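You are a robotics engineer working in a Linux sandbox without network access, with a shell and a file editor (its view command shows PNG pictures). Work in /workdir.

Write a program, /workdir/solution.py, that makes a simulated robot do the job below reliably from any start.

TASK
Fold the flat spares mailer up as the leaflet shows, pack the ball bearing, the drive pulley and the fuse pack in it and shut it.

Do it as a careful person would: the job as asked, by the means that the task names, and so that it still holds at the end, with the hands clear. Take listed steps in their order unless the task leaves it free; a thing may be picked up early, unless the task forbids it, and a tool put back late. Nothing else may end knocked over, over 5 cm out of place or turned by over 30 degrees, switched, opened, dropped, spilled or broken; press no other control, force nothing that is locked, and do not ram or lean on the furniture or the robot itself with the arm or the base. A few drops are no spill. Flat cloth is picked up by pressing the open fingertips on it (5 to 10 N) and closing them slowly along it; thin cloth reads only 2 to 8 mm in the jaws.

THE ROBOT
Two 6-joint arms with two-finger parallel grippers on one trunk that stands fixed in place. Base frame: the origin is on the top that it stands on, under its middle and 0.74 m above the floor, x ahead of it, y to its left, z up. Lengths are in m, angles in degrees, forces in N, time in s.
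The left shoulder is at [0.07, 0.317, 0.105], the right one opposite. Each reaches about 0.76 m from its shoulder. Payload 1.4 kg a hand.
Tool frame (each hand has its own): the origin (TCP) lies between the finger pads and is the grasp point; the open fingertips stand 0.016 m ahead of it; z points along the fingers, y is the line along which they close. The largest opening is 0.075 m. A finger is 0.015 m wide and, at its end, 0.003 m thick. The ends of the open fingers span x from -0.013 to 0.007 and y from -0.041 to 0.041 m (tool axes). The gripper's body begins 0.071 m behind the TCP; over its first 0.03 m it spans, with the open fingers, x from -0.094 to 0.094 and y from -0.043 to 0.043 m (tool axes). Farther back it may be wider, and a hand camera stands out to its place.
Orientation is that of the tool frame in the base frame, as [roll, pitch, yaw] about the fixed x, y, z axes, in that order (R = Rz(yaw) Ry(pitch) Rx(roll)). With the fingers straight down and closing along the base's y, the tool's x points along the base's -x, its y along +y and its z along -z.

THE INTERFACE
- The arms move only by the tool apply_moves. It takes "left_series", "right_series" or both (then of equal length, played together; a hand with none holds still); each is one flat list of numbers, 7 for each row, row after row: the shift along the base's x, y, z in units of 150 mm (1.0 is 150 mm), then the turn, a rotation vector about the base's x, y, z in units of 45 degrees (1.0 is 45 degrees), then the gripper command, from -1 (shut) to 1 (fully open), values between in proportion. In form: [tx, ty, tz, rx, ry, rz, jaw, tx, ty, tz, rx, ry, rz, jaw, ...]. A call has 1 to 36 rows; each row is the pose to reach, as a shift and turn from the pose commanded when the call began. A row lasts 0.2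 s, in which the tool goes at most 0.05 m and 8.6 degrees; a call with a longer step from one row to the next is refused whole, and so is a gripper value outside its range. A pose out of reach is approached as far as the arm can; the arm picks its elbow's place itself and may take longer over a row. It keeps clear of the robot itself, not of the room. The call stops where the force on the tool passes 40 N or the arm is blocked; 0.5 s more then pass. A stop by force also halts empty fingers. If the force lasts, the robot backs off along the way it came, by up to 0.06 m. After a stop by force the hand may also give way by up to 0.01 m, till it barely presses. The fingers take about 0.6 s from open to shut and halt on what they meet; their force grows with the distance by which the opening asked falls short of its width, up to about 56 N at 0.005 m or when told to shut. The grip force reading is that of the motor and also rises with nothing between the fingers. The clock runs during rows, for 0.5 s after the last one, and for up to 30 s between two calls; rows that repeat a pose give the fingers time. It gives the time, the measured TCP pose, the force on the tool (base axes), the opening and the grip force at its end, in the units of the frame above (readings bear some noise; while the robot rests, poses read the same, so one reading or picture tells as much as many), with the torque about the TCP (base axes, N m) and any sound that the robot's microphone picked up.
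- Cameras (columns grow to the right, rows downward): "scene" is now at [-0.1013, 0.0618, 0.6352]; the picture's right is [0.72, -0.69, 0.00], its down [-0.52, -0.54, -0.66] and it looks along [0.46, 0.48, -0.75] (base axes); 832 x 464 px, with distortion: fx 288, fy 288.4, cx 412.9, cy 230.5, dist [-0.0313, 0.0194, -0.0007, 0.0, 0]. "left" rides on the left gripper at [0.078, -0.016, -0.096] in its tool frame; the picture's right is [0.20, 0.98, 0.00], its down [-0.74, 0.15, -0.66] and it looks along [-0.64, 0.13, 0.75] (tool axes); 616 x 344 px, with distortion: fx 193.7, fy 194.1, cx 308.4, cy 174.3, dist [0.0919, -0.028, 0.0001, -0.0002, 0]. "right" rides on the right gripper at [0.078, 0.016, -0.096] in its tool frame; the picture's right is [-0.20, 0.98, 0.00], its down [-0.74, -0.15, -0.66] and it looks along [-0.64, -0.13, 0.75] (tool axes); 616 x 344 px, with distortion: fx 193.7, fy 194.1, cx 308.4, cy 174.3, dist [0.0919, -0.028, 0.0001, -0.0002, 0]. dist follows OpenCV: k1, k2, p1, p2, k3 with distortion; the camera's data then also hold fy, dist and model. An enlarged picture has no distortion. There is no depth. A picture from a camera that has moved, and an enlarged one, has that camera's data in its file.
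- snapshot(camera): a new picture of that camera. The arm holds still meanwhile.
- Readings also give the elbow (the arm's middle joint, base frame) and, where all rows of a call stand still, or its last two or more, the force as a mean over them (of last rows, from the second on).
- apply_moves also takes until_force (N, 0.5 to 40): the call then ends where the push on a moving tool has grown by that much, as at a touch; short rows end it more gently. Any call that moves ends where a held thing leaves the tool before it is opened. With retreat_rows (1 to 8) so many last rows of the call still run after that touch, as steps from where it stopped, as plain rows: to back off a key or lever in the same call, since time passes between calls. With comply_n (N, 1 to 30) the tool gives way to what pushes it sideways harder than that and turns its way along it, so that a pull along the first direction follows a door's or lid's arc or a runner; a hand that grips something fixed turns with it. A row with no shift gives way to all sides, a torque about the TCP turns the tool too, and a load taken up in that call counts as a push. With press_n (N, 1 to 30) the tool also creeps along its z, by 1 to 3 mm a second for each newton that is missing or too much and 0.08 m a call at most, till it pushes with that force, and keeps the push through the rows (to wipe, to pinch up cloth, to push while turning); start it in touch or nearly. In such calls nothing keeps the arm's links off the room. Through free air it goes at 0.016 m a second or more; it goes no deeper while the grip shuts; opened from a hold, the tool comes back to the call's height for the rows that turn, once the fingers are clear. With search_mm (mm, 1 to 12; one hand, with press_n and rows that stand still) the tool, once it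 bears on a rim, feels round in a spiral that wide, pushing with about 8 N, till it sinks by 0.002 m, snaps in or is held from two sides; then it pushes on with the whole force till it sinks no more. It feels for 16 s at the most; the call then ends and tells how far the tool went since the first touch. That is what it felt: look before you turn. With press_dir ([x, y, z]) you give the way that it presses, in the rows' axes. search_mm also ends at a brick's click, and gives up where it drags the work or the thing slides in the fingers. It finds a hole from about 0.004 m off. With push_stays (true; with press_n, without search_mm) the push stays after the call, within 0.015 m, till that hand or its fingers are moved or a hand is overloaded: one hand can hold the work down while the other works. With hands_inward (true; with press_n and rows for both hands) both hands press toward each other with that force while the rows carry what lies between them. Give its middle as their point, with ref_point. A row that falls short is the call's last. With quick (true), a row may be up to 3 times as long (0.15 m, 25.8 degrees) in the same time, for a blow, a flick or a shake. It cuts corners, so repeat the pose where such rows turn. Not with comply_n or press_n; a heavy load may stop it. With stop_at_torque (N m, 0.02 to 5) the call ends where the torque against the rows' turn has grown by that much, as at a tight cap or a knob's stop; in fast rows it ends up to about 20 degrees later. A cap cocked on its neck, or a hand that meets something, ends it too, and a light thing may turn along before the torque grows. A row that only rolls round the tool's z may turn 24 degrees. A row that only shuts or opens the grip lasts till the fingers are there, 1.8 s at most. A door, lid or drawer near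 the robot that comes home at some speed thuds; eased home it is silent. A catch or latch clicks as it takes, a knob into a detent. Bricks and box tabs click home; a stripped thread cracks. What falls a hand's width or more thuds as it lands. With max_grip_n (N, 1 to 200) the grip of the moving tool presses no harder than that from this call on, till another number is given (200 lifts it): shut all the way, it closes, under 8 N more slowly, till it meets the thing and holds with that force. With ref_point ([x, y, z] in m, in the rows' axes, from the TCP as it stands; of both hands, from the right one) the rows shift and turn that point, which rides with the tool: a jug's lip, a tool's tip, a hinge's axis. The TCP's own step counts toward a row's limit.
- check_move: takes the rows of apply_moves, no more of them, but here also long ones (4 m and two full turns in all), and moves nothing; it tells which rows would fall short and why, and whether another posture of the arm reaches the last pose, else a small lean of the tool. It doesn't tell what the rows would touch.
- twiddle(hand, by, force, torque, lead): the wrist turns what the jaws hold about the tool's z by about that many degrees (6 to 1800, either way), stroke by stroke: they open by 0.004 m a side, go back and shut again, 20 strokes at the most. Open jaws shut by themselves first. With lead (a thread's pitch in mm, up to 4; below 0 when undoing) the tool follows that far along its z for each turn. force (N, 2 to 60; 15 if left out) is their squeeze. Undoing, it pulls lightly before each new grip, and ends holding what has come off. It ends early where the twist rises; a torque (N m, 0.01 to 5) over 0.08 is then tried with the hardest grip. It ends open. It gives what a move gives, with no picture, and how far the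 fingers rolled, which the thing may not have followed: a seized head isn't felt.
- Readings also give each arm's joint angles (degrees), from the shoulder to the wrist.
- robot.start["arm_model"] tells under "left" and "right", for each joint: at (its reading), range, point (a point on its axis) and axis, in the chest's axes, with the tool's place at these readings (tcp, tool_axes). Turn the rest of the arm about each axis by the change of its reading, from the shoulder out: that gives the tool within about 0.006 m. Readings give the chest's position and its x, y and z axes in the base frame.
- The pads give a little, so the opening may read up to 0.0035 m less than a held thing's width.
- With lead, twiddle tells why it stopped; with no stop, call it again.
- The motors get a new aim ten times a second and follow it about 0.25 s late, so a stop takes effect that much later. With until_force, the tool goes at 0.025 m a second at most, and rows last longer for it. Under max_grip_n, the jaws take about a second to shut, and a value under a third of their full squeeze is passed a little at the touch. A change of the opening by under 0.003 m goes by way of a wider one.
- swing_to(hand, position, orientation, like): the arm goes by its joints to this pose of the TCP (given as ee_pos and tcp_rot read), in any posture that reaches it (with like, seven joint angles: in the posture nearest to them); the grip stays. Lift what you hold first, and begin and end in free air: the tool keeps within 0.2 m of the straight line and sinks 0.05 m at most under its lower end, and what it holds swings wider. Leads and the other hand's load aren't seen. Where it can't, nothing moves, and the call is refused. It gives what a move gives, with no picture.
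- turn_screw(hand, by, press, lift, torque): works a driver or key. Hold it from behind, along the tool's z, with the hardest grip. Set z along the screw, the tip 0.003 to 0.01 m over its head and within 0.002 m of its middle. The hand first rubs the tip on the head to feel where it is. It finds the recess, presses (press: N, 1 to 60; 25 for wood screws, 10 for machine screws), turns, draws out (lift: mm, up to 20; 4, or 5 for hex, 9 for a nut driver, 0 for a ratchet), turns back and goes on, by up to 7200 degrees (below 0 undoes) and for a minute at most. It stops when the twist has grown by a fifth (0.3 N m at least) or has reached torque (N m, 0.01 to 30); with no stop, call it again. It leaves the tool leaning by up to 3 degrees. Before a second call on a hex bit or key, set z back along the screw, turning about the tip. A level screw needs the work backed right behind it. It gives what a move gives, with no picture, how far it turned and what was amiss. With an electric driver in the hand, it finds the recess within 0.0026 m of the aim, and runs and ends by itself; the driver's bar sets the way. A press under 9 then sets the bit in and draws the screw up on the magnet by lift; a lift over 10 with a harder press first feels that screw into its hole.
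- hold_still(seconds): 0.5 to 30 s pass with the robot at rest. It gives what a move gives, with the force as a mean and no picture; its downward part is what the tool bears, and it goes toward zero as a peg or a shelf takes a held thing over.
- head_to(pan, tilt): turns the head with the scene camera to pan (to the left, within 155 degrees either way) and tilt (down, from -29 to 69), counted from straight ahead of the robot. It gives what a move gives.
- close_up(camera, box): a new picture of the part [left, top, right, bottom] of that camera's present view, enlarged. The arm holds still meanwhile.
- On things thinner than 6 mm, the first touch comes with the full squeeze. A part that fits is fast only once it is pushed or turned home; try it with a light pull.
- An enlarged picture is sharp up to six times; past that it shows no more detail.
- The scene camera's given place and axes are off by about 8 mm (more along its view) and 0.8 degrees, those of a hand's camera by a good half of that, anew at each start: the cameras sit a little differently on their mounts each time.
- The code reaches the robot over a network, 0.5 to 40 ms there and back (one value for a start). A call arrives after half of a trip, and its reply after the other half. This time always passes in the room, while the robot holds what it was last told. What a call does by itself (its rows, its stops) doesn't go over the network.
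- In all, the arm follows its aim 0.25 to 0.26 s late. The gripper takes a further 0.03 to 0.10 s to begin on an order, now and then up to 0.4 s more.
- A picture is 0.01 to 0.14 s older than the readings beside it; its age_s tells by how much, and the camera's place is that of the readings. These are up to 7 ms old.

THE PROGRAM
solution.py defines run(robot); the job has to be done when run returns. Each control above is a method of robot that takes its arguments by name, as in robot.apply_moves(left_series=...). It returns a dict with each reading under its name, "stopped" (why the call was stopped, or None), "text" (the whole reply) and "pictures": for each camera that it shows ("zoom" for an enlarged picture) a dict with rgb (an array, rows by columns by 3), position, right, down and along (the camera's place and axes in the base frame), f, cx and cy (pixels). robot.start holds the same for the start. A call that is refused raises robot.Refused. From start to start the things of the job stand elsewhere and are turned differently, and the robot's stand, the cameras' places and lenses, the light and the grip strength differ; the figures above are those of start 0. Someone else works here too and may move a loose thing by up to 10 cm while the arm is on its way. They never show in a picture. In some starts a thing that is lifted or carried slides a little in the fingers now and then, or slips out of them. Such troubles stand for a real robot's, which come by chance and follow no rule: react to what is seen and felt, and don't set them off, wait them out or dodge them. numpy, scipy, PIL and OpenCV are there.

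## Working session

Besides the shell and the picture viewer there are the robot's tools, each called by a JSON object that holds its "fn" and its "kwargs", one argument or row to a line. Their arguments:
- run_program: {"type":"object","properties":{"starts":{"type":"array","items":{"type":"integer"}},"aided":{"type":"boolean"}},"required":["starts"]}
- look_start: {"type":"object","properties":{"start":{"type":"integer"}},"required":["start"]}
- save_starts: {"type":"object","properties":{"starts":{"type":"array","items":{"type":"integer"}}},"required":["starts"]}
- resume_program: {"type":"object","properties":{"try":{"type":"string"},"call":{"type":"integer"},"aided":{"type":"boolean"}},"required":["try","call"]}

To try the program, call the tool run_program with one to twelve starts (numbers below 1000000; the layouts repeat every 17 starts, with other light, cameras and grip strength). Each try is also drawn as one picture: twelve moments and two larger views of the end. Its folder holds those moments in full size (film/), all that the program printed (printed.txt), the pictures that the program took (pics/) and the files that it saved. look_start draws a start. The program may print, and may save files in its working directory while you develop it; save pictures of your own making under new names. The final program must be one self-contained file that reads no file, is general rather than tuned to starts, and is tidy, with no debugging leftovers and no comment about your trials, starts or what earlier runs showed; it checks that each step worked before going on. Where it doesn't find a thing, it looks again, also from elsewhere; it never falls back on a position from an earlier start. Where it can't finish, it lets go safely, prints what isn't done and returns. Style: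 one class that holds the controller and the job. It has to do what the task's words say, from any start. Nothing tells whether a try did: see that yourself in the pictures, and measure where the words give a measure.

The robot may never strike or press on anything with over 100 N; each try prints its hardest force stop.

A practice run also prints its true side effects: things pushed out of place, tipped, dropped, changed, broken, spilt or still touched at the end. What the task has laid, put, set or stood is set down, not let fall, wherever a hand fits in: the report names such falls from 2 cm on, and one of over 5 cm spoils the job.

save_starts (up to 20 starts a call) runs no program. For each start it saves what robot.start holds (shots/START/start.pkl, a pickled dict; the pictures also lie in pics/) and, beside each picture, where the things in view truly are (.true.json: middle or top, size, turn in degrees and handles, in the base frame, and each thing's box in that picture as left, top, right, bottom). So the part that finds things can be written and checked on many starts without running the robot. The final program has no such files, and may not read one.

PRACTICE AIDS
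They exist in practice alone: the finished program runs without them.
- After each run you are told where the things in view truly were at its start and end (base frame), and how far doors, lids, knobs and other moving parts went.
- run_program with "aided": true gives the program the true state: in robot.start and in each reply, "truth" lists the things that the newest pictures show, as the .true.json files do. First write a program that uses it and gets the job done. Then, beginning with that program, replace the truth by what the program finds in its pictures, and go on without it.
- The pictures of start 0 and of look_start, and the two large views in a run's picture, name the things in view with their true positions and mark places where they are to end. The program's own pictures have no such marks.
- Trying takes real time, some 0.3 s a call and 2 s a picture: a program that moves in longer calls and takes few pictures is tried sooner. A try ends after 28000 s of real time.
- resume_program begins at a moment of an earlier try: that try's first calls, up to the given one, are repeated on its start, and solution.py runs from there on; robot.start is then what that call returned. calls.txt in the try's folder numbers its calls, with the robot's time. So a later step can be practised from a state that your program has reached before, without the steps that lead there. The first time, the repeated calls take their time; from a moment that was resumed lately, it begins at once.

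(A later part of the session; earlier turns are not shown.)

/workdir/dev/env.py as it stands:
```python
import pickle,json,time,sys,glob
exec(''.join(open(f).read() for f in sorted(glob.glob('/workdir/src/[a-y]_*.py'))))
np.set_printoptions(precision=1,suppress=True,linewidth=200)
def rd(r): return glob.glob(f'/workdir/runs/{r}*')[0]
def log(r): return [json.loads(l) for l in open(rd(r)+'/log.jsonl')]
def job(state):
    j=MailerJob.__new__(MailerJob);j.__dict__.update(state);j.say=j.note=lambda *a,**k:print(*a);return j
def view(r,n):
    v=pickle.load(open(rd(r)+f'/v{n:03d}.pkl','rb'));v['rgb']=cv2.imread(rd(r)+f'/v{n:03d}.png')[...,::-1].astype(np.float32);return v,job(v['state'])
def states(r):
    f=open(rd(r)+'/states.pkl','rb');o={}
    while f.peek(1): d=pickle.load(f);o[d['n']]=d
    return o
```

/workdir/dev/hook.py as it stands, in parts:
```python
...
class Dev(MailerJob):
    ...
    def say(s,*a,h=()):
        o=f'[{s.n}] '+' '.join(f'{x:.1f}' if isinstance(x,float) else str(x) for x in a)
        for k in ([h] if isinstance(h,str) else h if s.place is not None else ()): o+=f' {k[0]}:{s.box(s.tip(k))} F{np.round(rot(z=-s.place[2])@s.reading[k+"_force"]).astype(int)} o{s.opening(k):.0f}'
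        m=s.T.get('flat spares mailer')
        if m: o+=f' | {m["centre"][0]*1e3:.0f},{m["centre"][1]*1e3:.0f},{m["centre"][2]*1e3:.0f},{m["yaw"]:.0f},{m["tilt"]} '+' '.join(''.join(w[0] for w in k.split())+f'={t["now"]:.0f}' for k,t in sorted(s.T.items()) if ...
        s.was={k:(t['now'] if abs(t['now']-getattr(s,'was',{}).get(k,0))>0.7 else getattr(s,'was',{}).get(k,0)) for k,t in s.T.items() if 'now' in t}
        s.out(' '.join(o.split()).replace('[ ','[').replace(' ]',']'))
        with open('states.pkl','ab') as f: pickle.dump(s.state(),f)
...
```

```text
truly, at the start (base frame, m): flat spares mailer middle [0.229, -0.296, 0.002], turned 169.0 degrees; ball bearing middle [0.02, -0.149, 0.009], turned 140.0 degrees; flat spares mailer inside top [0.228, -0.298, 0.003], turned 169.0 degrees; drive pulley middle [0.343, -0.527, 0.009], turned 26.0 degrees; fuse pack middle [0.253, -0.021, 0.009], turned -166.0 degrees; flat spares mailer left side middle [0.342, -0.318, 0.002], turned to 0.0 degrees (shut 90.0, open 0.0); flat spares mailer left front ear middle [0.36, -0.225, 0.002], turned to -0.0 degrees (shut 90.0, open 0.0); flat spares mailer left back ear middle [0.324, -0.409, 0.002], turned to 0.0 degrees (shut 90.0, open 0.0); flat spares mailer front wall middle [0.247, -0.204, 0.002], turned to -0.0 degrees (shut 90.0, open 0.0); flat spares mailer wall top middle [0.252, -0.178, 0.002], turned to -0.0 degrees (shut 90.0, open 0.0); flat spares mailer inner wall middle [0.257, -0.151, 0.002], turned to 0.0 degrees (shut 90.0, open 0.0); flat spares mailer back wall middle [0.211, -0.388, 0.002], turned to -0.0 degrees (shut 90.0, open 0.0); flat spares mailer left lid wing middle [0.297, -0.497, 0.002], turned to 0.0 degrees (shut 90.0, open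 0.0); flat spares mailer lid middle [0.194, -0.474, 0.002], turned to -0.0 degrees (shut 90.0, open 0.0); flat spares mailer right side middle [0.115, -0.274, 0.002], turned to 0.0 degrees (shut 90.0, open 0.0); flat spares mailer right front ear middle [0.134, -0.181, 0.002], turned to -0.0 degrees (shut 90.0, open 0.0)
truly, at the end (base frame, m): flat spares mailer middle [0.282, 0.005, 0.002], turned -93.0 degrees; ball bearing middle [0.02, -0.149, 0.009], turned 140.0 degrees; flat spares mailer inside top [0.284, 0.005, 0.003], turned -93.0 degrees; drive pulley middle [0.126, -0.621, 0.009], turned -13.0 degrees; fuse pack middle [0.009, -0.512, 0.009], turned 79.0 degrees; flat spares mailer left side middle [0.287, 0.121, 0.002], turned to 0.0 degrees (shut 90.0, open 0.0); flat spares mailer left front ear middle [0.192, 0.125, 0.002], turned to 0.2 degrees (shut 90.0, open 0.0); flat spares mailer right side middle [0.277, -0.11, 0.002], turned to 0.8 degrees (shut 90.0, open 0.0); flat spares mailer left back ear middle [0.38, 0.117, 0.002], turned to 0.4 degrees (shut 90.0, open 0.0); flat spares mailer right front ear middle [0.182, -0.106, 0.002], turned to 0.1 degrees (shut 90.0, open 0.0); flat spares mailer right back ear middle [0.369, -0.114, 0.002], turned to 0.2 degrees (shut 90.0, open 0.0); flat spares mailer left lid wing middle [0.471, 0.102, 0.0], turned to 0.0 degrees (shut 90.0, open 0.0); flat spares mailer front wall middle [0.189, 0.01, 0.002], turned to 0.1 degrees (shut 90.0, open 0.0); flat spares mailer back wall middle [0.375, 0.001, 0.002], turned to -0.0 degrees (shut 90.0, open 0.0); flat spares mailer right lid wing middle [0.461, -0.108, 0.0], turned to 0.2 degrees (shut 90.0, open 0.0); flat spares mailer wall top middle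 [0.161, 0.011, 0.002], turned to -0.2 degrees (shut 90.0, open 0.0)
truly, parts that move: flat spares mailer left side turns from 90 (shut) to 0 (open) degrees: 0 at the start, 0 to 4.8 on the way, 0 at the end; flat spares mailer left front ear turns from 90 (shut) to 0 (open) degrees: -0 at the start, -0 to 0.2 on the way, 0.2 at the end; flat spares mailer left back ear turns from 90 (shut) to 0 (open) degrees: 0 at the start, 0 to 0.4 on the way, 0.4 at the end; flat spares mailer front wall turns from 90 (shut) to 0 (open) degrees: -0 at the start, -0 to 0.2 on the way, 0.1 at the end; flat spares mailer wall top turns from 90 (shut) to 0 (open) degrees: -0 at the start, -0.2 to -0 on the way, -0.2 at the end; flat spares mailer inner wall turns from 90 (shut) to 0 (open) degrees: 0 at the start, -0.1 to 0.2 on the way, 0.1 at the end; flat spares mailer back wall turns from 90 (shut) to 0 (open) degrees: -0 at the start, -0 to 0.2 on the way, -0 at the end; flat spares mailer left lid wing turns from 90 (shut) to 0 (open) degrees: 0 at the start, -0.3 to 0 on the way, 0 at the end
A step was cut short: stopped in row 11 (right hand): the held thing left the tool; the commanded pose is now the measured one
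A step was cut short: the drive pulley has moved
A step was cut short: a hand fell short of its path
again 274 ['left side']
again 301 ['left side']
Stopped: the left side does not stay folded. Not done: the sides, the ears, the front wall, the back wall and the flap, the wings, packing the parts, shutting the lid.

start 41: the program ran to its end; ended at 1123 s after 495 calls; force stops 0; side effects: none; picture: runs/084_start41/film.png
truly, at the start (base frame, m): flat spares mailer middle [0.305, 0.336, 0.002], turned 90.0 degrees; ball bearing middle [0.342, 0.722, 0.009], turned 133.0 degrees; flat spares mailer inside top [0.303, 0.336, 0.003], turned 90.0 degrees; drive pulley middle [0.376, 0.011, 0.009], turned -78.0 degrees; fuse pack middle [0.233, 0.538, 0.009], turned 0.0 degrees; flat spares mailer front wall middle [0.398, 0.335, 0.002], turned to -0.0 degrees (shut 90.0, open 0.0); flat spares mailer wall top middle [0.425, 0.335, 0.002], turned to -0.0 degrees (shut 90.0, open 0.0); flat spares mailer inner wall middle [0.452, 0.335, 0.002], turned to -0.0 degrees (shut 90.0, open 0.0); flat spares mailer left front ear middle [0.399, 0.219, 0.002], turned to -0.0 degrees (shut 90.0, open 0.0); flat spares mailer left side middle [0.304, 0.22, 0.002], turned to 0.0 degrees (shut 90.0, open 0.0); flat spares mailer right front ear middle [0.4, 0.45, 0.002], turned to -0.0 degrees (shut 90.0, open 0.0); flat spares mailer right side middle [0.306, 0.451, 0.002], turned to 0.0 degrees (shut 90.0, open 0.0); flat spares mailer back wall middle [0.211, 0.336, 0.002], turned to -0.0 degrees (shut 90.0, open 0.0); flat spares mailer left back ear middle [0.211, 0.221, 0.002], turned to 0.0 degrees (shut 90.0, open 0.0); flat spares mailer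 right back ear middle [0.213, 0.452, 0.002], turned to 0.0 degrees (shut 90.0, open 0.0); flat spares mailer lid middle [0.123, 0.337, 0.002], turned to -0.0 degrees (shut 90.0, open 0.0)
truly, at the end (base frame, m): flat spares mailer middle [0.286, 0.011, 0.002], turned -91.0 degrees; ball bearing middle [0.269, 0.052, 0.012], turned 13.0 degrees; flat spares mailer inside top [0.287, 0.011, 0.003], turned -91.0 degrees; drive pulley middle [0.27, -0.026, 0.012], turned -138.0 degrees; fuse pack middle [0.317, 0.012, 0.012], turned -91.0 degrees; flat spares mailer left side middle [0.287, 0.102, 0.026], turned to 89.7 degrees (shut 90.0, open 0.0); flat spares mailer left lid wing middle [0.292, 0.098, 0.029], turned to 89.7 degrees (shut 90.0, open 0.0); flat spares mailer right side middle [0.284, -0.081, 0.026], turned to 89.7 degrees (shut 90.0, open 0.0); flat spares mailer right lid wing middle [0.289, -0.076, 0.029], turned to 90.1 degrees (shut 90.0, open 0.0); flat spares mailer left front ear middle [0.221, 0.074, 0.026], turned to 89.6 degrees (shut 90.0, open 0.0); flat spares mailer left back ear middle [0.352, 0.074, 0.026], turned to 89.4 degrees (shut 90.0, open 0.0); flat spares mailer right front ear middle [0.219, -0.051, 0.026], turned to 89.6 degrees (shut 90.0, open 0.0); flat spares mailer right back ear middle [0.351, -0.055, 0.026], turned to 89.4 degrees (shut 90.0, open 0.0); flat spares mailer wall top middle [0.22, 0.012, 0.05], turned to 83.8 degrees (shut 90.0, open 0.0); flat spares mailer lid middle [0.293, 0.011, 0.047], turned to 95.0 degrees (shut 90.0, open 0.0); flat spares mailer inner wall middle [0.223, 0.011, 0.027], turned to 95.3 degrees (shut 90.0, open 0.0)
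truly, parts that move: flat spares mailer front wall turns from 90 (shut) to 0 (open) degrees: -0 at the start, -0.1 to 90.7 on the way, 89.4 at the end; flat spares mailer wall top turns from 90 (shut) to 0 (open) degrees: -0 at the start, -0.1 to 85.9 on the way, 83.8 at the end; flat spares mailer inner wall turns from 90 (shut) to 0 (open) degrees: -0 at the start, -0 to 139.2 on the way, 95.3 at the end; flat spares mailer left front ear turns from 90 (shut) to 0 (open) degrees: -0 at the start, -28.2 to 157.8 on the way, 89.6 at the end; flat spares mailer left side turns from 90 (shut) to 0 (open) degrees: 0 at the start, 0 to 146.8 on the way, 89.7 at the end; flat spares mailer right front ear turns from 90 (shut) to 0 (open) degrees: -0 at the start, -44.9 to 158.5 on the way, 89.6 at the end; flat spares mailer right side turns from 90 (shut) to 0 (open) degrees: 0 at the start, 0 to 150.9 on the way, 89.7 at the end; flat spares mailer back wall turns from 90 (shut) to 0 (open) degrees: -0 at the start, -0.9 to 87.5 on the way, 87.5 at the end
The mailer is folded, packed and shut.

start 44: the program ran to its end; ended at 1155 s after 532 calls; force stops 4, the hardest at 43 N; side effects: none; picture: runs/084_start44/film.png
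truly, at the start (base frame, m): flat spares mailer middle [0.318, 0.157, 0.002], turned 172.0 degrees; ball bearing middle [0.511, 0.312, 0.009], turned -86.0 degrees; flat spares mailer inside top [0.317, 0.155, 0.003], turned 172.0 degrees; drive pulley middle [0.076, -0.081, 0.009], turned -47.0 degrees; fuse pack middle [0.422, 0.434, 0.009], turned -170.0 degrees; flat spares mailer inner wall middle [0.339, 0.303, 0.002], turned to 0.0 degrees (shut 90.0, open 0.0); flat spares mailer wall top middle [0.335, 0.277, 0.002], turned to -0.0 degrees (shut 90.0, open 0.0); flat spares mailer left front ear middle [0.446, 0.234, 0.002], turned to -0.0 degrees (shut 90.0, open 0.0); flat spares mailer front wall middle [0.331, 0.249, 0.002], turned to -0.0 degrees (shut 90.0, open 0.0); flat spares mailer left side middle [0.432, 0.14, 0.002], turned to 0.0 degrees (shut 90.0, open 0.0); flat spares mailer right front ear middle [0.217, 0.268, 0.002], turned to -0.0 degrees (shut 90.0, open 0.0); flat spares mailer lid flap middle [0.279, -0.105, 0.002], turned to 0.0 degrees (shut 90.0, open 0.0); flat spares mailer right side middle [0.203, 0.174, 0.002], turned to 0.0 degrees (shut 90.0, open 0.0); flat spares mailer left back ear middle [0.418, 0.049, 0.002], turned to 0.0 degrees (shut 90.0, open 0.0); flat spares mailer back wall middle [0.304, 0.065, 0.002], turned to -0.0 degrees (shut 90.0, open 0.0); flat spares mailer left lid wing middle [0.395, -0.04, 0.002], turned to 0.0 degrees (shut 90.0, open 0.0)
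truly, at the end (base frame, m): flat spares mailer middle [0.279, 0.01, 0.002], turned -90.0 degrees; ball bearing middle [0.261, 0.05, 0.012], turned -117.0 degrees; flat spares mailer inside top [0.28, 0.01, 0.003], turned -90.0 degrees; drive pulley middle [0.262, -0.029, 0.012], turned -50.0 degrees; fuse pack middle [0.31, 0.012, 0.012], turned 90.0 degrees; flat spares mailer right side middle [0.278, -0.082, 0.026], turned to 89.9 degrees (shut 90.0, open 0.0); flat spares mailer right lid wing middle [0.283, -0.077, 0.028], turned to 90.2 degrees (shut 90.0, open 0.0); flat spares mailer left side middle [0.279, 0.101, 0.026], turned to 89.8 degrees (shut 90.0, open 0.0); flat spares mailer left lid wing middle [0.284, 0.097, 0.028], turned to 90.0 degrees (shut 90.0, open 0.0); flat spares mailer right front ear middle [0.212, -0.052, 0.026], turned to 89.6 degrees (shut 90.0, open 0.0); flat spares mailer right back ear middle [0.344, -0.055, 0.026], turned to 89.4 degrees (shut 90.0, open 0.0); flat spares mailer left back ear middle [0.345, 0.074, 0.026], turned to 89.4 degrees (shut 90.0, open 0.0); leaflet middle [0.176, 0.605, 0.133], turned 45.0 degrees; flat spares mailer wall top middle [0.213, 0.01, 0.05], turned to 82.0 degrees (shut 90.0, open 0.0); flat spares mailer lid middle [0.286, 0.01, 0.046], turned to 95.3 degrees (shut 90.0, open 0.0); flat spares mailer inner wall middle [0.216, 0.01, 0.027], turned to 97.0 degrees (shut 90.0, open 0.0)
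truly, parts that move: flat spares mailer inner wall turns from 90 (shut) to 0 (open) degrees: 0 at the start, 0 to 138.8 on the way, 97 at the end; flat spares mailer wall top turns from 90 (shut) to 0 (open) degrees: -0 at the start, -0 to 83.8 on the way, 82 at the end; flat spares mailer left front ear turns from 90 (shut) to 0 (open) degrees: -0 at the start, -29.7 to 157.7 on the way, 89.6 at the end; flat spares mailer front wall turns from 90 (shut) to 0 (open) degrees: -0 at the start, -0.1 to 90.7 on the way, 89.4 at the end; flat spares mailer left side turns from 90 (shut) to 0 (open) degrees: 0 at the start, 0 to 147.1 on the way, 89.8 at the end; flat spares mailer right front ear turns from 90 (shut) to 0 (open) degrees: -0 at the start, -55.7 to 158.1 on the way, 89.6 at the end; flat spares mailer lid flap turns from 90 (shut) to 0 (open) degrees: 0 at the start, -3.4 to 124.9 on the way, 84.3 at the end; flat spares mailer right side turns from 90 (shut) to 0 (open) degrees: 0 at the start, 0 to 154 on the way, 89.9 at the end
A step was cut short: stopped in row 19 (left hand): the force on the tool passed its limit at 43 N (the readings are from after the stop); the commanded pose is now the measured one
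A step was cut short: the ball bearing is no longer there
A step was cut short: stopped in row 13 (left hand): the force on the tool passed its limit at 40 N (the readings are from after the stop); the commanded pose is now the measured one
A step was cut short: the fuse pack is no longer there
The mailer is folded, packed and shut.

start 37: the program ran to its end; ended at 865 s after 384 calls; force stops 0; side effects: none; picture: runs/084_start37/film.png
truly, at the start (base frame, m): flat spares mailer middle [0.251, -0.016, 0.002], turned 106.0 degrees; ball bearing middle [0.285, 0.24, 0.009], turned 78.0 degrees; flat spares mailer inside top [0.25, -0.017, 0.003], turned 106.0 degrees; drive pulley middle [0.282, -0.204, 0.009], turned -61.0 degrees; fuse pack middle [0.197, 0.356, 0.009], turned -122.0 degrees; flat spares mailer right front ear middle [0.31, 0.121, 0.002], turned to -0.0 degrees (shut 90.0, open 0.0); flat spares mailer left front ear middle [0.375, -0.101, 0.002], turned to -0.0 degrees (shut 90.0, open 0.0); flat spares mailer left side middle [0.283, -0.127, 0.002], turned to 0.0 degrees (shut 90.0, open 0.0); flat spares mailer left back ear middle [0.194, -0.153, 0.002], turned to 0.0 degrees (shut 90.0, open 0.0); flat spares mailer right side middle [0.219, 0.095, 0.002], turned to 0.0 degrees (shut 90.0, open 0.0); flat spares mailer inner wall middle [0.393, 0.025, 0.002], turned to -0.0 degrees (shut 90.0, open 0.0); flat spares mailer wall top middle [0.367, 0.017, 0.002], turned to -0.0 degrees (shut 90.0, open 0.0); flat spares mailer front wall middle [0.341, 0.01, 0.002], turned to -0.0 degrees (shut 90.0, open 0.0); flat spares mailer left lid wing middle [0.104, -0.168, 0.002], turned to 0.0 degrees (shut 90.0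, open 0.0); flat spares mailer back wall middle [0.162, -0.042, 0.002], turned to -0.0 degrees (shut 90.0, open 0.0); flat spares mailer right back ear middle [0.13, 0.069, 0.002], turned to 0.0 degrees (shut 90.0, open 0.0)
truly, at the end (base frame, m): flat spares mailer middle [0.283, 0.017, 0.002], turned -89.0 degrees; ball bearing middle [0.304, 0.403, 0.009], turned 119.0 degrees; flat spares mailer inside top [0.285, 0.017, 0.003], turned -89.0 degrees; drive pulley middle [0.3, -0.407, 0.009], turned -98.0 degrees; fuse pack middle [0.197, 0.356, 0.009], turned -122.0 degrees; flat spares mailer left side middle [0.282, 0.109, 0.026], turned to 89.0 degrees (shut 90.0, open 0.0); flat spares mailer left front ear middle [0.217, 0.079, 0.026], turned to 90.2 degrees (shut 90.0, open 0.0); flat spares mailer right side middle [0.284, -0.081, 0.025], turned to 74.3 degrees (shut 90.0, open 0.0); flat spares mailer left back ear middle [0.347, 0.082, 0.026], turned to 91.8 degrees (shut 90.0, open 0.0); flat spares mailer right front ear middle [0.218, -0.054, 0.033], turned to 91.2 degrees (shut 90.0, open 0.0); flat spares mailer right back ear middle [0.348, -0.055, 0.032], turned to 91.8 degrees (shut 90.0, open 0.0); flat spares mailer left lid wing middle [0.466, 0.124, -0.001], turned to 0.1 degrees (shut 90.0, open 0.0); flat spares mailer inner wall middle [0.167, 0.016, 0.04], turned to 83.0 degrees (shut 90.0, open 0.0); flat spares mailer front wall middle [0.191, 0.016, 0.008], turned to 15.4 degrees (shut 90.0, open 0.0); flat spares mailer wall top middle [0.164, 0.016, 0.015], turned to 5.1 degrees (shut 90.0, open 0.0); flat spares mailer back wall middle [0.376, 0.018, 0.002], turned to -1.0 degrees (shut 90.0, open 0.0)
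truly, parts that move: flat spares mailer right front ear turns from 90 (shut) to 0 (open) degrees: -0 at the start, -48.5 to 158.9 on the way, 91.2 at the end; flat spares mailer left front ear turns from 90 (shut) to 0 (open) degrees: -0 at the start, -36.5 to 158.3 on the way, 90.2 at the end; flat spares mailer left side turns from 90 (shut) to 0 (open) degrees: 0 at the start, 0 to 148.7 on the way, 89 at the end; flat spares mailer left back ear turns from 90 (shut) to 0 (open) degrees: 0 at the start, -36.5 to 155 on the way, 91.8 at the end; flat spares mailer right side turns from 90 (shut) to 0 (open) degrees: 0 at the start, 0 to 151.8 on the way, 74.3 at the end; flat spares mailer inner wall turns from 90 (shut) to 0 (open) degrees: -0 at the start, -0 to 155 on the way, 83 at the end; flat spares mailer wall top turns from 90 (shut) to 0 (open) degrees: -0 at the start, -0.1 to 20.3 on the way, 5.1 at the end; flat spares mailer front wall turns from 90 (shut) to 0 (open) degrees: -0 at the start, -0.2 to 90.7 on the way, 15.4 at the end
A step was cut short: the inner wall does not go down
again 328 latch
Stopped: the front wall's tabs do not take. Not done: the front wall, the back wall and the flap, the wings, packing the parts, shutting the lid.
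```

```bash
cd /workdir; sed -n '/OK 5/,/OK 6/p' runs/084_start20/say.txt | cut -c1-170; echo; sed -n '/OK 3/,$p' runs/084_start34/say.txt | cut -c1-520; echo;  sed -n '/OK 3/,$p' runs/084_start37/say.txt | cut -c1-520 | head -30
```

```text
[371] OK 5 fold_back | 290,13,2,-89,0 bw=44 l=0 lf=73
[373] pinched -0.1 l:[-106.3 150.3 85.5] F[-3 1 3] o6 | 284,2,4,-87,1 bw=42 llw=10
[375] over l:[-70.4 145. 98.] F[-8 -4 -2] o2 | 291,-8,3,-85,1 bw=40 llw=114 l=2 rbe=92
obs378 [263.6 4.9 -89.8] err[ 0.1 -0.3 -0.1] 196 0.98 back=41-1 lw=66-2
[380] pinched -0.1 r:[105.3 155.6 82.7] F[0 -1 1] o2 | 278,20,4,-90,2 bw=39 llw=66 rlw=21
[382] over r:[67.4 147.2 94.3] F[8 -4 -1] o2 | 282,22,2,-91,0 bw=38 l=3 rlw=115
obs385 [259.3 -1.3 -90.4] err[ 0.4 -0.1 -0.2] 202 0.97 back=38-0 rw=68-1
[388] pinched -0.2 r:[-85.6 128.6 69.1] F[-7 3 2] o0 | 286,8,2,-99,0 bw=37 l=-0 rlw=68
[388] TROUBLE <lambda> the fingers missed the left wing | 286,8,2,-99,0
obs393 [ 268.1 -0.5 -100.1] err[ 0.3 -0.2 -0.1] 196 0.99 back=37-1 lw=66+36
[393] recentre [0.5 14.3 10.1] | 286,8,2,-99,0
obs397 [267.5 11.4 -89.8] err[0.4 0.1 0.1] 187 0.97
[400] pinched -0.2 l:[84.9 131.2 70.5] F[5 2 1] o2 | 284,16,7,-89,4 bw=35 lbe=93 rlw=93
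[402] over l:[68.9 136.6 59.6] F[1 0 3] o2 | 289,27,8,-95,4 l=1 rlw=148
obs406 [272.8 1.9 -91.8] err[ 0.4 -0.1 -0.2] 189 0.97 back=35-2 rw=88-2
[406] OK 6 fold_wings | 291,11,2,-91,0 l=-1 rlw=88

[259] OK 3 fold_ears | 281,20,2,-96,0 lfe=93 ls=85 rs=84
[261] lifted l:[-89.5 -3.9 59.2] F[-1 -7 -2] o2 r:[108.8 -147.5 11.5] F[0 1 4] o75 | 287,15,27,-97,6 bw=0 ls=86
[263] down l:[-90.9 -7. 72.] F[-1 0 -3] o25 r:[68.1 -145.1 1.7] F[2 2 3] o75 | 279,21,12,-96,4 bw=2 fw=2 iw=2 ls=90 wt=2
[265] pinched r:[62.9 -81.7 72.7] F[-2 2 1] o2 | 280,21,1,-96,0 bw=0 fw=81 iw=3 lfe=94 wt=4
[267] over r:[61.8 -101.5 46.5] F[2 -5 1] o2 | 280,21,1,-96,0 fw=34 iw=92 wt=10
[268] free r:[56.8 -98.5 103.] F[-1 -1 -4] o25 | 280,21,1,-96,0 fw=43 iw=52 wt=1
obs271 [271.2 28.2 -95.8] err[ 0. 0.2 -0.3] 168 1.00 ls=90-1 rs=84-1 front=43+0 inner=52+6
[280] 48,-94.5,80.4 F5,-4,-4 58/1/52/93/84 ;274 50,-69.4,74.8 F4,-6,-1 74/4/70/93/84 ;275 50,-56.9,63.8 F-1,-2,4 91/6/78/93/84 ;276 55,-58.2,42.1 F-2,1,6 86/10/114/89/85 ;277 62,-61.1,23.8 F-2,2,7 90/12/135/90/88 ;278 62,-56.9,12.5 F-2,1,7 90/11/135/90/88 ;279 60,-54.7,6.5 F0,1,7 90/9/136/90/88 ;280 | 279,20,1,-97,0 fw=90 iw=136 lfe=91 rfe=90 rs=88 wt=9
[283] 60,-58.5,4.6 F-2,5,-2 77/3/114/89/88 ;281 60,-59.9,4.4 F-3,6,-2 74/3/116/88/88 ;282 60,-60.0,4.4 F-2,5,-0 74/3/116/88/88 ;283 | 279,20,2,-97,0 fw=74 iw=116 rfe=88 wt=3
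[283] squeezed r:[60.3 -61. 4.4] F[-2 5 0] o46 | 279,20,2,-97,0
[285] 60,-60.9,3.7 F-1,2,-3 74/3/116/88/89 ;285 | 279,20,2,-98,0
[286] 60,-61.0,3.7 F-2,2,-4 74/3/116/88/89 ;286 | 279,20,2,-98,0
[287] 60,-61.1,3.7 F-2,2,-3 74/3/116/88/89 ;287 | 279,20,2,-98,0
[288] 60,-61.0,3.7 F-1,2,-4 74/3/116/88/89 ;288 | 279,20,2,-98,0
[289] 60,-61.1,3.7 F-2,3,-3 74/3/116/88/89 ;289 | 279,20,2,-98,0
[290] 60,-60.6,3.7 F-1,3,-4 74/3/116/88/89 ;290 | 279,20,2,-98,0
[291] 60,-60.7,3.8 F-3,3,-4 74/3/116/88/89 ;291 | 279,20,2,-98,0
obs296 [ 290.5 52.2 -107. ] err[ -34.3 411.5 -286.5] -172 0.02 front=55+32 top=3+81 inner=116-22
obs296 [ 305.3 -3. -107.2] err[ -19.5 356.2 -286.7] -151 0.02 ls=89+6 rs=90+5 front=55-4 top=3+33 inner=116-44
obs297 [190.3 133.5 -89.3] err[-112.7 492.6 -268.5] -90 0.13 front=55+33 top=3+81 inner=116-22
obs297 [ 222.5 155.3 -107.3] err[ -80.5 514.3 -286.5] -95 0.11 ls=89+6 rs=90+5 front=55+0 top=3+30 inner=116-36
[297] FAILED the mailer is not to be made out | 296,-367,53,178,33 bw=-1 fw=55 lfe=92 rfe=93 rs=90
  parts b[ 153.1 -809.8    9. ]t0 d[ 258.2 -774.3    9. ]t0 f[ 119.8 -917.5    9. ]t0
[299] end t= 733.4 | 293,-389,7,170,26 bw=-3 fw=45 iw=77 lbe=92 rbe=92 wt=1

[300] OK 3 fold_ears | 276,31,2,-90,0 lfe=94 rs=85
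[302] lifted l:[-89. -4.6 59.] F[-3 -7 -2] o2 r:[108.6 -144.8 12.7] F[-1 0 4] o73 | 280,26,23,-91,9 ls=83
[304] down l:[-90.9 -8.5 73.6] F[0 0 -2] o25 r:[66.6 -144.9 3.] F[1 1 4] o73 | 272,32,14,-91,6 fw=1 iw=1 ls=89 wt=1
[306] pinched r:[63.4 -85.1 71.5] F[-2 2 3] o2 | 275,29,1,-90,0 fw=85 iw=0
[308] over r:[62. -108.2 46.5] F[0 -8 2] o2 | 275,29,1,-90,0 fw=34 iw=91 wt=10
[309] free r:[57.5 -99.7 101.2] F[-1 -2 -4] o25 | 275,29,1,-90,0 fw=45 iw=52 wt=1
obs312 [263.3 33.6 -89.3] err[0.4 0.4 0. ] 168 1.00 ls=89-1 rs=84-1 front=45+0 inner=52+6
[321] 47,-93.6,81.4 F4,-7,-4 64/1/52/95/84 ;315 48,-67.2,77.3 F2,-6,-2 81/4/66/95/84 ;316 50,-55.8,66.9 F1,-5,1 91/6/75/95/84 ;317 50,-66.9,56.4 F-1,1,14 73/10/102/93/86 ;318 50,-74.0,51.6 F1,0,22 67/10/111/88/90 ;319 51,-75.4,47.0 F6,-2,28 69/8/113/94/91 ;320 51,-77.1,46.4 F9,-6,34 71/7/114/97/91 ;321 | 275,29,1,-90,0 fw=71 iw=114 lfe=99 ls=92 rfe=97 rs=91 wt=7
[321] TROUBLE roll_front the inner wall does not go down | 275,29,1,-90,0
obs328 [290.5 37.8 -85.5] err[ 0.1 1.4 -0.5] 64 0.82 front=47+40 top=2+83 inner=67+27
obs328 [291. 36.5 -85.1] err[ 0.6 0.1 -0.2] 156 1.00 ls=89-1 rs=90-2 front=47-1 top=2+8 inner=67+1
[328] AGAIN latch | 303,31,2,-86,0 fw=47 iw=67 lfe=94 ls=89 rfe=94 rs=90 wt=2
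[328] recentre [-30.9 -12.2 -4.9] | 303,31,2,-86,0
obs332 [261.3 21.1 -90.2] err[ 0.7 -0.1 0.2] 171 1.00
[341] -47,-92.1,81.7 F-3,-5,-3 57/2/67/94/90 ;335 -48,-68.4,75.8 F-3,-5,-3 70/3/82/94/90 ;336 -50,-57.8,66.5 F0,-3,3 60/4/90/94/90 ;337 -51,-73.7,45.1 F1,1,6 31/7/119/94/90 ;338 -63,-89.5,23.9 F0,-1,5 6/6/129/94/90 ;339 -64,-91.8,18.2 F1,-3,12 -0/8/133/94/90 ;340 -64,-87.2,9.6 F-1,-3,11 -0/13/155/94/90 ;341 | 273,17,1,-91,0 fw=-0 iw=155 lfe=82 ls=85 wt=13
[344] -56,-74.7,11.7 F1,2,4 2/20/154/94/90 ;342 -54,-71.2,12.3 F2,3,2 15/5/85/94/90 ;343 -54,-71.1,12.2 F-0,1,3 15/5/83/94/90 ;344 | 273,17,1,-91,0 fw=15 iw=83 lfe=91 ls=83 wt=5
[344] squeezed l:[-54.7 -71.4 12.2] F[0 1 3] o2 | 273,17,1,-91,0
[346] -54,-71.7,12.8 F1,2,1 15/5/83/94/92 ;346 | 278,13,2,-91,0 lfe=90 ls=82 rs=92
[347] -54,-71.7,12.7 F2,2,2 15/5/83/94/92 ;347 | 278,13,2,-91,0
[348] -54,-71.8,12.7 F1,2,0 15/5/83/94/92 ;348 | 278,13,2,-91,0
[349] -54,-71.7,12.7 F1,1,1 15/5/83/94/92 ;349 | 278,13,2,-91,0
[350] -54,-72.1,12.6 F0,1,0 15/5/83/94/92 ;350 | 278,13,2,-91,0
[351] -54,-72.3,12.6 F-0,1,1 15/5/83/94/92 ;351 | 278,13,2,-91,0
[352] -54,-72.7,12.6 F0,2,1 15/5/83/94/92 ;352 | 278,13,2,-91,0
obs357 [266.3 17.7 -90.4] err[ 0.6 0.4 -0. ] 85 0.90 front=15+70 top=5+79 inner=83+11
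obs357 [266. 18. -90.5] err[ 0.4 0.7 -0.1] 156 0.95 ls=82-0 rs=91-2 front=15+36 top=5+12 inner=83-40
[366] 46,-88.4,82.4 F5,-5,-4 15/5/83/93/90 ;360 51,-62.8,74.1 F4,-4,-3 15/5/83/93/90 ;361 54,-52.1,63.7 F1,-2,1 15/5/83/93/90 ;362 70,-70.2,32.5 F-0,0,1 15/5/83/93/90 ;363 78,-79.0,16.5 F0,0,4 15/5/83/93/76 ;364 76,-79.8,8.1 F-0,-0,8 9/5/83/93/73 ;365 74,-79.3,6.7 F2,-1,14 8/5/83/93/73 ;366 | 278,13,1,-91,0 fw=8 rs=73
[369] 56,-64.9,9.7 F-4,6,0 15/5/83/93/73 ;367 47,-70.7,11.8 F-4,6,1 15/5/83/92/75 ;368 47,-70.7,11.8 F-2,6,1 15/5/83/92/75 ;369 | 281,11,1,-89,0 fw=15 rfe=92 rs=75
[369] squeezed r:[52.4 -65.9 11.8] F[-2 6 1] o2 | 281,11,1,-89,0
[371] 49,-69.9,12.9 F-2,2,-0 15/5/83/92/74 ;371 | 284,16,2,-89,0 bw=-1 lfe=92 ls=92 rs=74
```

```bash
cd /workdir; for d in runs/083* runs/084*; do sed -n '/OK 3/,/squeezed\|TROUBLE/p' $d/say.txt | grep ';' | tr -d '\n' | python3 -c "
import sys,re
s=sys.stdin.read()
L=re.findall(r'(-?\d+),(-?[\d.]+),(-?[\d.]+) F(\S+) (\d+)/(\d+)/(\d+)',s)
if L: print('$d'[-11:].replace('_start',' '),' | '.join(f'{x},{float(y):.0f},{float(z):.0f} {a}/{b}/{c}' for x,y,z,F,a,b,c in L[1:9]))"; done
```

```text
083 14 50,-69,76 71/4/71 | 52,-59,65 85/6/80 | 53,-66,46 79/10/113 | 53,-63,32 89/10/129 | 60,-60,16 90/12/139 | 59,-54,5 90/8/137 | 60,-56,5 91/18/138 | 61,-63,4 91/53/125
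083 15 48,-69,76 77/4/66 | 49,-58,66 91/6/75 | 51,-61,44 85/10/113 | 58,-63,25 90/10/137 | 59,-61,20 90/13/138 | 59,-55,8 90/8/137 | 58,-59,5 91/16/138 | 59,-60,4 91/24/136
083 16 49,-68,76 76/4/66 | 49,-58,64 90/6/76 | 52,-62,46 84/10/109 | 61,-64,25 90/10/136 | 63,-62,17 90/12/138 | 60,-57,6 90/9/136 | 61,-59,6 91/18/137 | 61,-67,6 91/56/123
083 18 47,-68,77 75/4/68 | 48,-57,67 89/6/77 | 51,-60,44 85/10/114 | 58,-62,25 90/10/138 | 60,-60,13 90/11/139 | 57,-54,6 88/5/135 | 58,-58,6 90/20/136 | 58,-66,6 91/55/124
083 28 49,-69,78 76/4/65 | 50,-57,66 91/6/76 | 53,-61,45 85/10/113 | 61,-64,26 90/10/137 | 61,-62,20 90/12/138 | 62,-55,7 90/8/137 | 62,-59,6 90/19/137 | 62,-67,7 91/56/123
/083 4 49,-68,76 75/4/68 | 50,-58,64 89/6/78 | 53,-62,46 82/10/111 | 64,-60,24 89/10/135 | 63,-58,16 90/9/138 | 60,-55,8 90/8/137 | 60,-59,6 90/26/133 | 60,-65,6 91/56/123
/083 5 47,-65,78 77/4/66 | 48,-55,68 90/5/74 | 54,-61,44 82/10/113 | 57,-60,30 87/10/128 | 62,-60,13 90/10/140 | 62,-55,8 90/8/137 | 63,-58,7 90/21/136 | 62,-65,7 91/47/127
/083 8 50,-67,76 76/4/67 | 50,-56,67 90/5/74 | 54,-61,42 83/10/115 | 62,-60,23 90/10/136 | 62,-58,13 90/10/139 | 59,-53,7 87/6/130 | 60,-58,5 91/24/135 | 60,-62,5 91/42/129
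/083 9 48,-69,76 73/4/70 | 49,-58,66 88/6/78 | 52,-64,44 81/10/114 | 58,-59,27 88/10/129 | 62,-60,14 90/11/139 | 62,-55,6 89/8/136 | 62,-59,5 90/23/135 | 62,-66,5 91/57/122
084 13 49,-68,76 74/4/69 | 52,-57,65 86/6/80 | 54,-63,44 80/10/114 | 59,-58,28 87/10/128 | 61,-60,16 90/11/140 | 61,-55,7 90/8/140 | 61,-58,6 90/23/135 | 61,-65,5 91/56/123
084 14 50,-68,76 74/4/69 | 53,-58,66 88/6/78 | 54,-64,46 82/10/112 | 64,-63,24 90/10/137 | 65,-60,16 90/10/139 | 61,-56,6 89/7/135 | 63,-57,6 90/17/137 | 62,-61,6 91/35/132
084 20 49,-68,76 68/4/70 | 49,-56,66 85/6/79 | 50,-58,49 79/10/110 | 52,-56,34 88/10/130 | 53,-55,23 91/11/140 | 51,-48,12 90/9/140 | 52,-50,10 91/22/136 | 52,-57,10 91/55/124
084 28 49,-68,77 75/4/68 | 50,-58,67 90/6/76 | 51,-63,46 84/10/111 | 59,-64,27 90/10/136 | 59,-62,20 90/12/139 | 58,-56,7 90/8/137 | 59,-59,6 91/17/138 | 59,-67,5 91/57/122
084 34 50,-69,75 74/4/70 | 50,-57,64 91/6/78 | 55,-58,42 86/10/114 | 62,-61,24 90/12/135 | 62,-57,12 90/11/135 | 60,-55,6 90/9/136 | 60,-58,5 77/3/114 | 60,-60,4 74/3/116
084 35 49,-70,77 74/4/68 | 50,-58,67 89/5/76 | 53,-62,44 84/10/112 | 60,-65,26 90/10/136 | 61,-64,18 90/12/139 | 60,-56,9 90/8/137 | 60,-59,8 90/19/136 | 60,-66,8 91/52/125
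084 36 48,-68,76 73/4/69 | 50,-58,65 86/6/81 | 53,-63,46 81/10/113 | 56,-60,31 87/10/129 | 62,-60,16 90/12/139 | 59,-54,7 90/7/138 | 59,-57,6 91/20/136 | 60,-65,6 91/56/123
084 37 48,-67,77 81/4/66 | 50,-56,67 91/6/75 | 50,-67,56 73/10/102 | 50,-74,52 67/10/111 | 51,-75,47 69/8/113 | 51,-77,46 71/7/114
084 41 49,-67,77 76/4/68 | 49,-56,67 90/6/77 | 52,-61,44 84/10/114 | 59,-64,25 90/10/138 | 63,-59,13 90/10/139 | 62,-54,7 89/8/137 | 62,-58,6 90/20/136 | 62,-66,6 91/55/124
084 44 49,-67,76 76/4/68 | 50,-57,66 89/6/77 | 52,-64,46 81/10/113 | 59,-61,28 88/10/130 | 62,-60,15 90/11/139 | 62,-56,7 90/8/137 | 62,-58,6 90/17/137 | 62,-66,6 91/54/124
/084 5 48,-67,77 79/4/64 | 49,-58,67 91/6/75 | 50,-62,45 86/10/113 | 58,-62,28 90/12/134 | 61,-56,14 90/11/135 | 61,-54,8 90/10/135 | 61,-59,7 90/28/131 | 60,-66,7 91/55/124
```

```bash
cd /workdir; cat > /tmp/t.py <<'EOF'
import json,glob,sys,re
for r in sys.argv[1:]:
    d=glob.glob(f'/workdir/runs/{r}')[0];s=open(d+'/say.txt').read();s=s[s.index('OK 3'):];n=int(re.search(r' ;(\d+)',s)[1])
    L=[json.loads(l) for l in open(d+'/log.jsonl')]
    print(r,' '.join(f"{l['n']}:{l['r']['right_opening']*1e3:.0f}/{l['r']['right_grip_force']:.0f}" for l in L if n<=l['n']<n+23 and 'right_opening' in l['r']))
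EOF
python3 /tmp/t.py 084_start34 084_start37 084_start5 084_start13 084_start14 083_start15 084_start20; sed -n '286,300p' runs/084_start34/calls.txt | cut -c1-150; cat dev/tr.py
```

```text
084_start34 274:4/0 275:16/0 276:43/0 277:43/0 278:41/1 279:37/1 280:32/9 281:46/56 282:46/56 283:46/56 284:46/56 285:46/56 286:46/56 287:46/56 288:46/56 289:46/56 290:46/56 291:46/56 292:46/56 293:46/56 294:46/56 295:46/57
084_start37 315:3/0 316:16/0 317:42/0 318:42/1 319:41/5 320:40/13 321:36/17 322:35/15 323:55/1 324:55/0 325:55/0 326:55/0 327:55/0 329:55/0 330:55/0 331:55/0 333:0/40 334:0/40 335:0/40 336:0/40 337:0/40
084_start5 280:5/0 281:16/0 282:43/0 283:43/0 284:41/0 285:38/1 286:32/2 287:23/9 288:8/50 289:8/49 290:8/49 291:12/0 292:12/0 293:30/0 294:30/0 295:30/0 297:75/0 298:75/0 299:75/0 300:75/0 301:75/0 302:75/0
084_start13 277:5/0 278:16/0 279:43/0 280:43/0 281:41/2 282:37/1 283:30/7 284:23/15 285:8/53 286:8/54 287:8/54 288:14/13 289:8/36 290:14/0 291:14/0 292:30/0 293:30/0 294:30/0 297:75/0 298:75/0 299:75/0
084_start14 279:5/0 280:16/0 281:43/0 282:43/0 283:41/1 284:37/1 285:34/5 286:25/27 287:17/44 288:8/56 289:8/56 290:12/0 291:9/39 292:15/0 293:15/0 294:30/0 295:30/0 296:30/0 298:75/0 299:75/0 300:75/0 301:75/0
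083_start15 272:5/0 273:16/0 274:43/0 275:43/0 276:42/1 277:36/0 278:32/2 279:25/33 280:21/45 281:8/51 282:8/51 283:12/0 284:9/34 285:14/0 286:14/0 287:30/0 288:30/0 289:30/0 291:75/0 292:75/0 293:75/0 294:75/0
084_start20 317:3/0 318:15/0 319:43/0 320:43/0 321:42/1 322:37/1 323:32/1 324:23/10 325:8/53 326:8/54 327:8/54 328:12/0 329:9/38 330:14/0 331:8/54 332:13/0 333:9/23 334:16/0 335:16/0 336:30/0 337:30/0 338:30/0
286 686.3 s apply_moves
287 688.3 s apply_moves
288 689.8 s apply_moves
289 691.8 s apply_moves
290 693.4 s apply_moves
291 695.3 s apply_moves
292 697.5 s apply_moves
293 698.7 s apply_moves
294 701.4 s apply_moves
295 706.4 s apply_moves
296 706.5 s close_up
297 709.1 s close_up
298 731.9 s apply_moves
299 733.4 s apply_moves
exec(open('/workdir/dev/env.py').read())
# tr.py run from to : per call forces and tips
r=sys.argv[1];st=states(r);j=job(st[min(st,key=lambda n:abs(n-int(sys.argv[3])))])
for l in log(r):
    if int(sys.argv[2])<=l['n']<=int(sys.argv[3]) and 'left_force' in l['r']:
        m=l['T'].get('flat spares mailer',{})
        j.reading=l['r']
        for k in('aim','command','way','force'): setattr(j,k,{h:vec(*v) for h,v in l[k].items()})
        B=lambda p:apply(np.linalg.inv(flat_frame(j.place)),p)
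        print(l['n'],l['r']['clock'],*[f"{h[0]} aim{B(j.target(h)[:3,3])} tip{B(j.tip(h))} F{np.round(rot(z=-j.place[2])@l['r'][h+'_force']).astype(int)} q{j.joints(h).round().astype(int)} c{j.command[h].round().astype(int)}" for h in (sys.argv[4:] or HANDS)])
```

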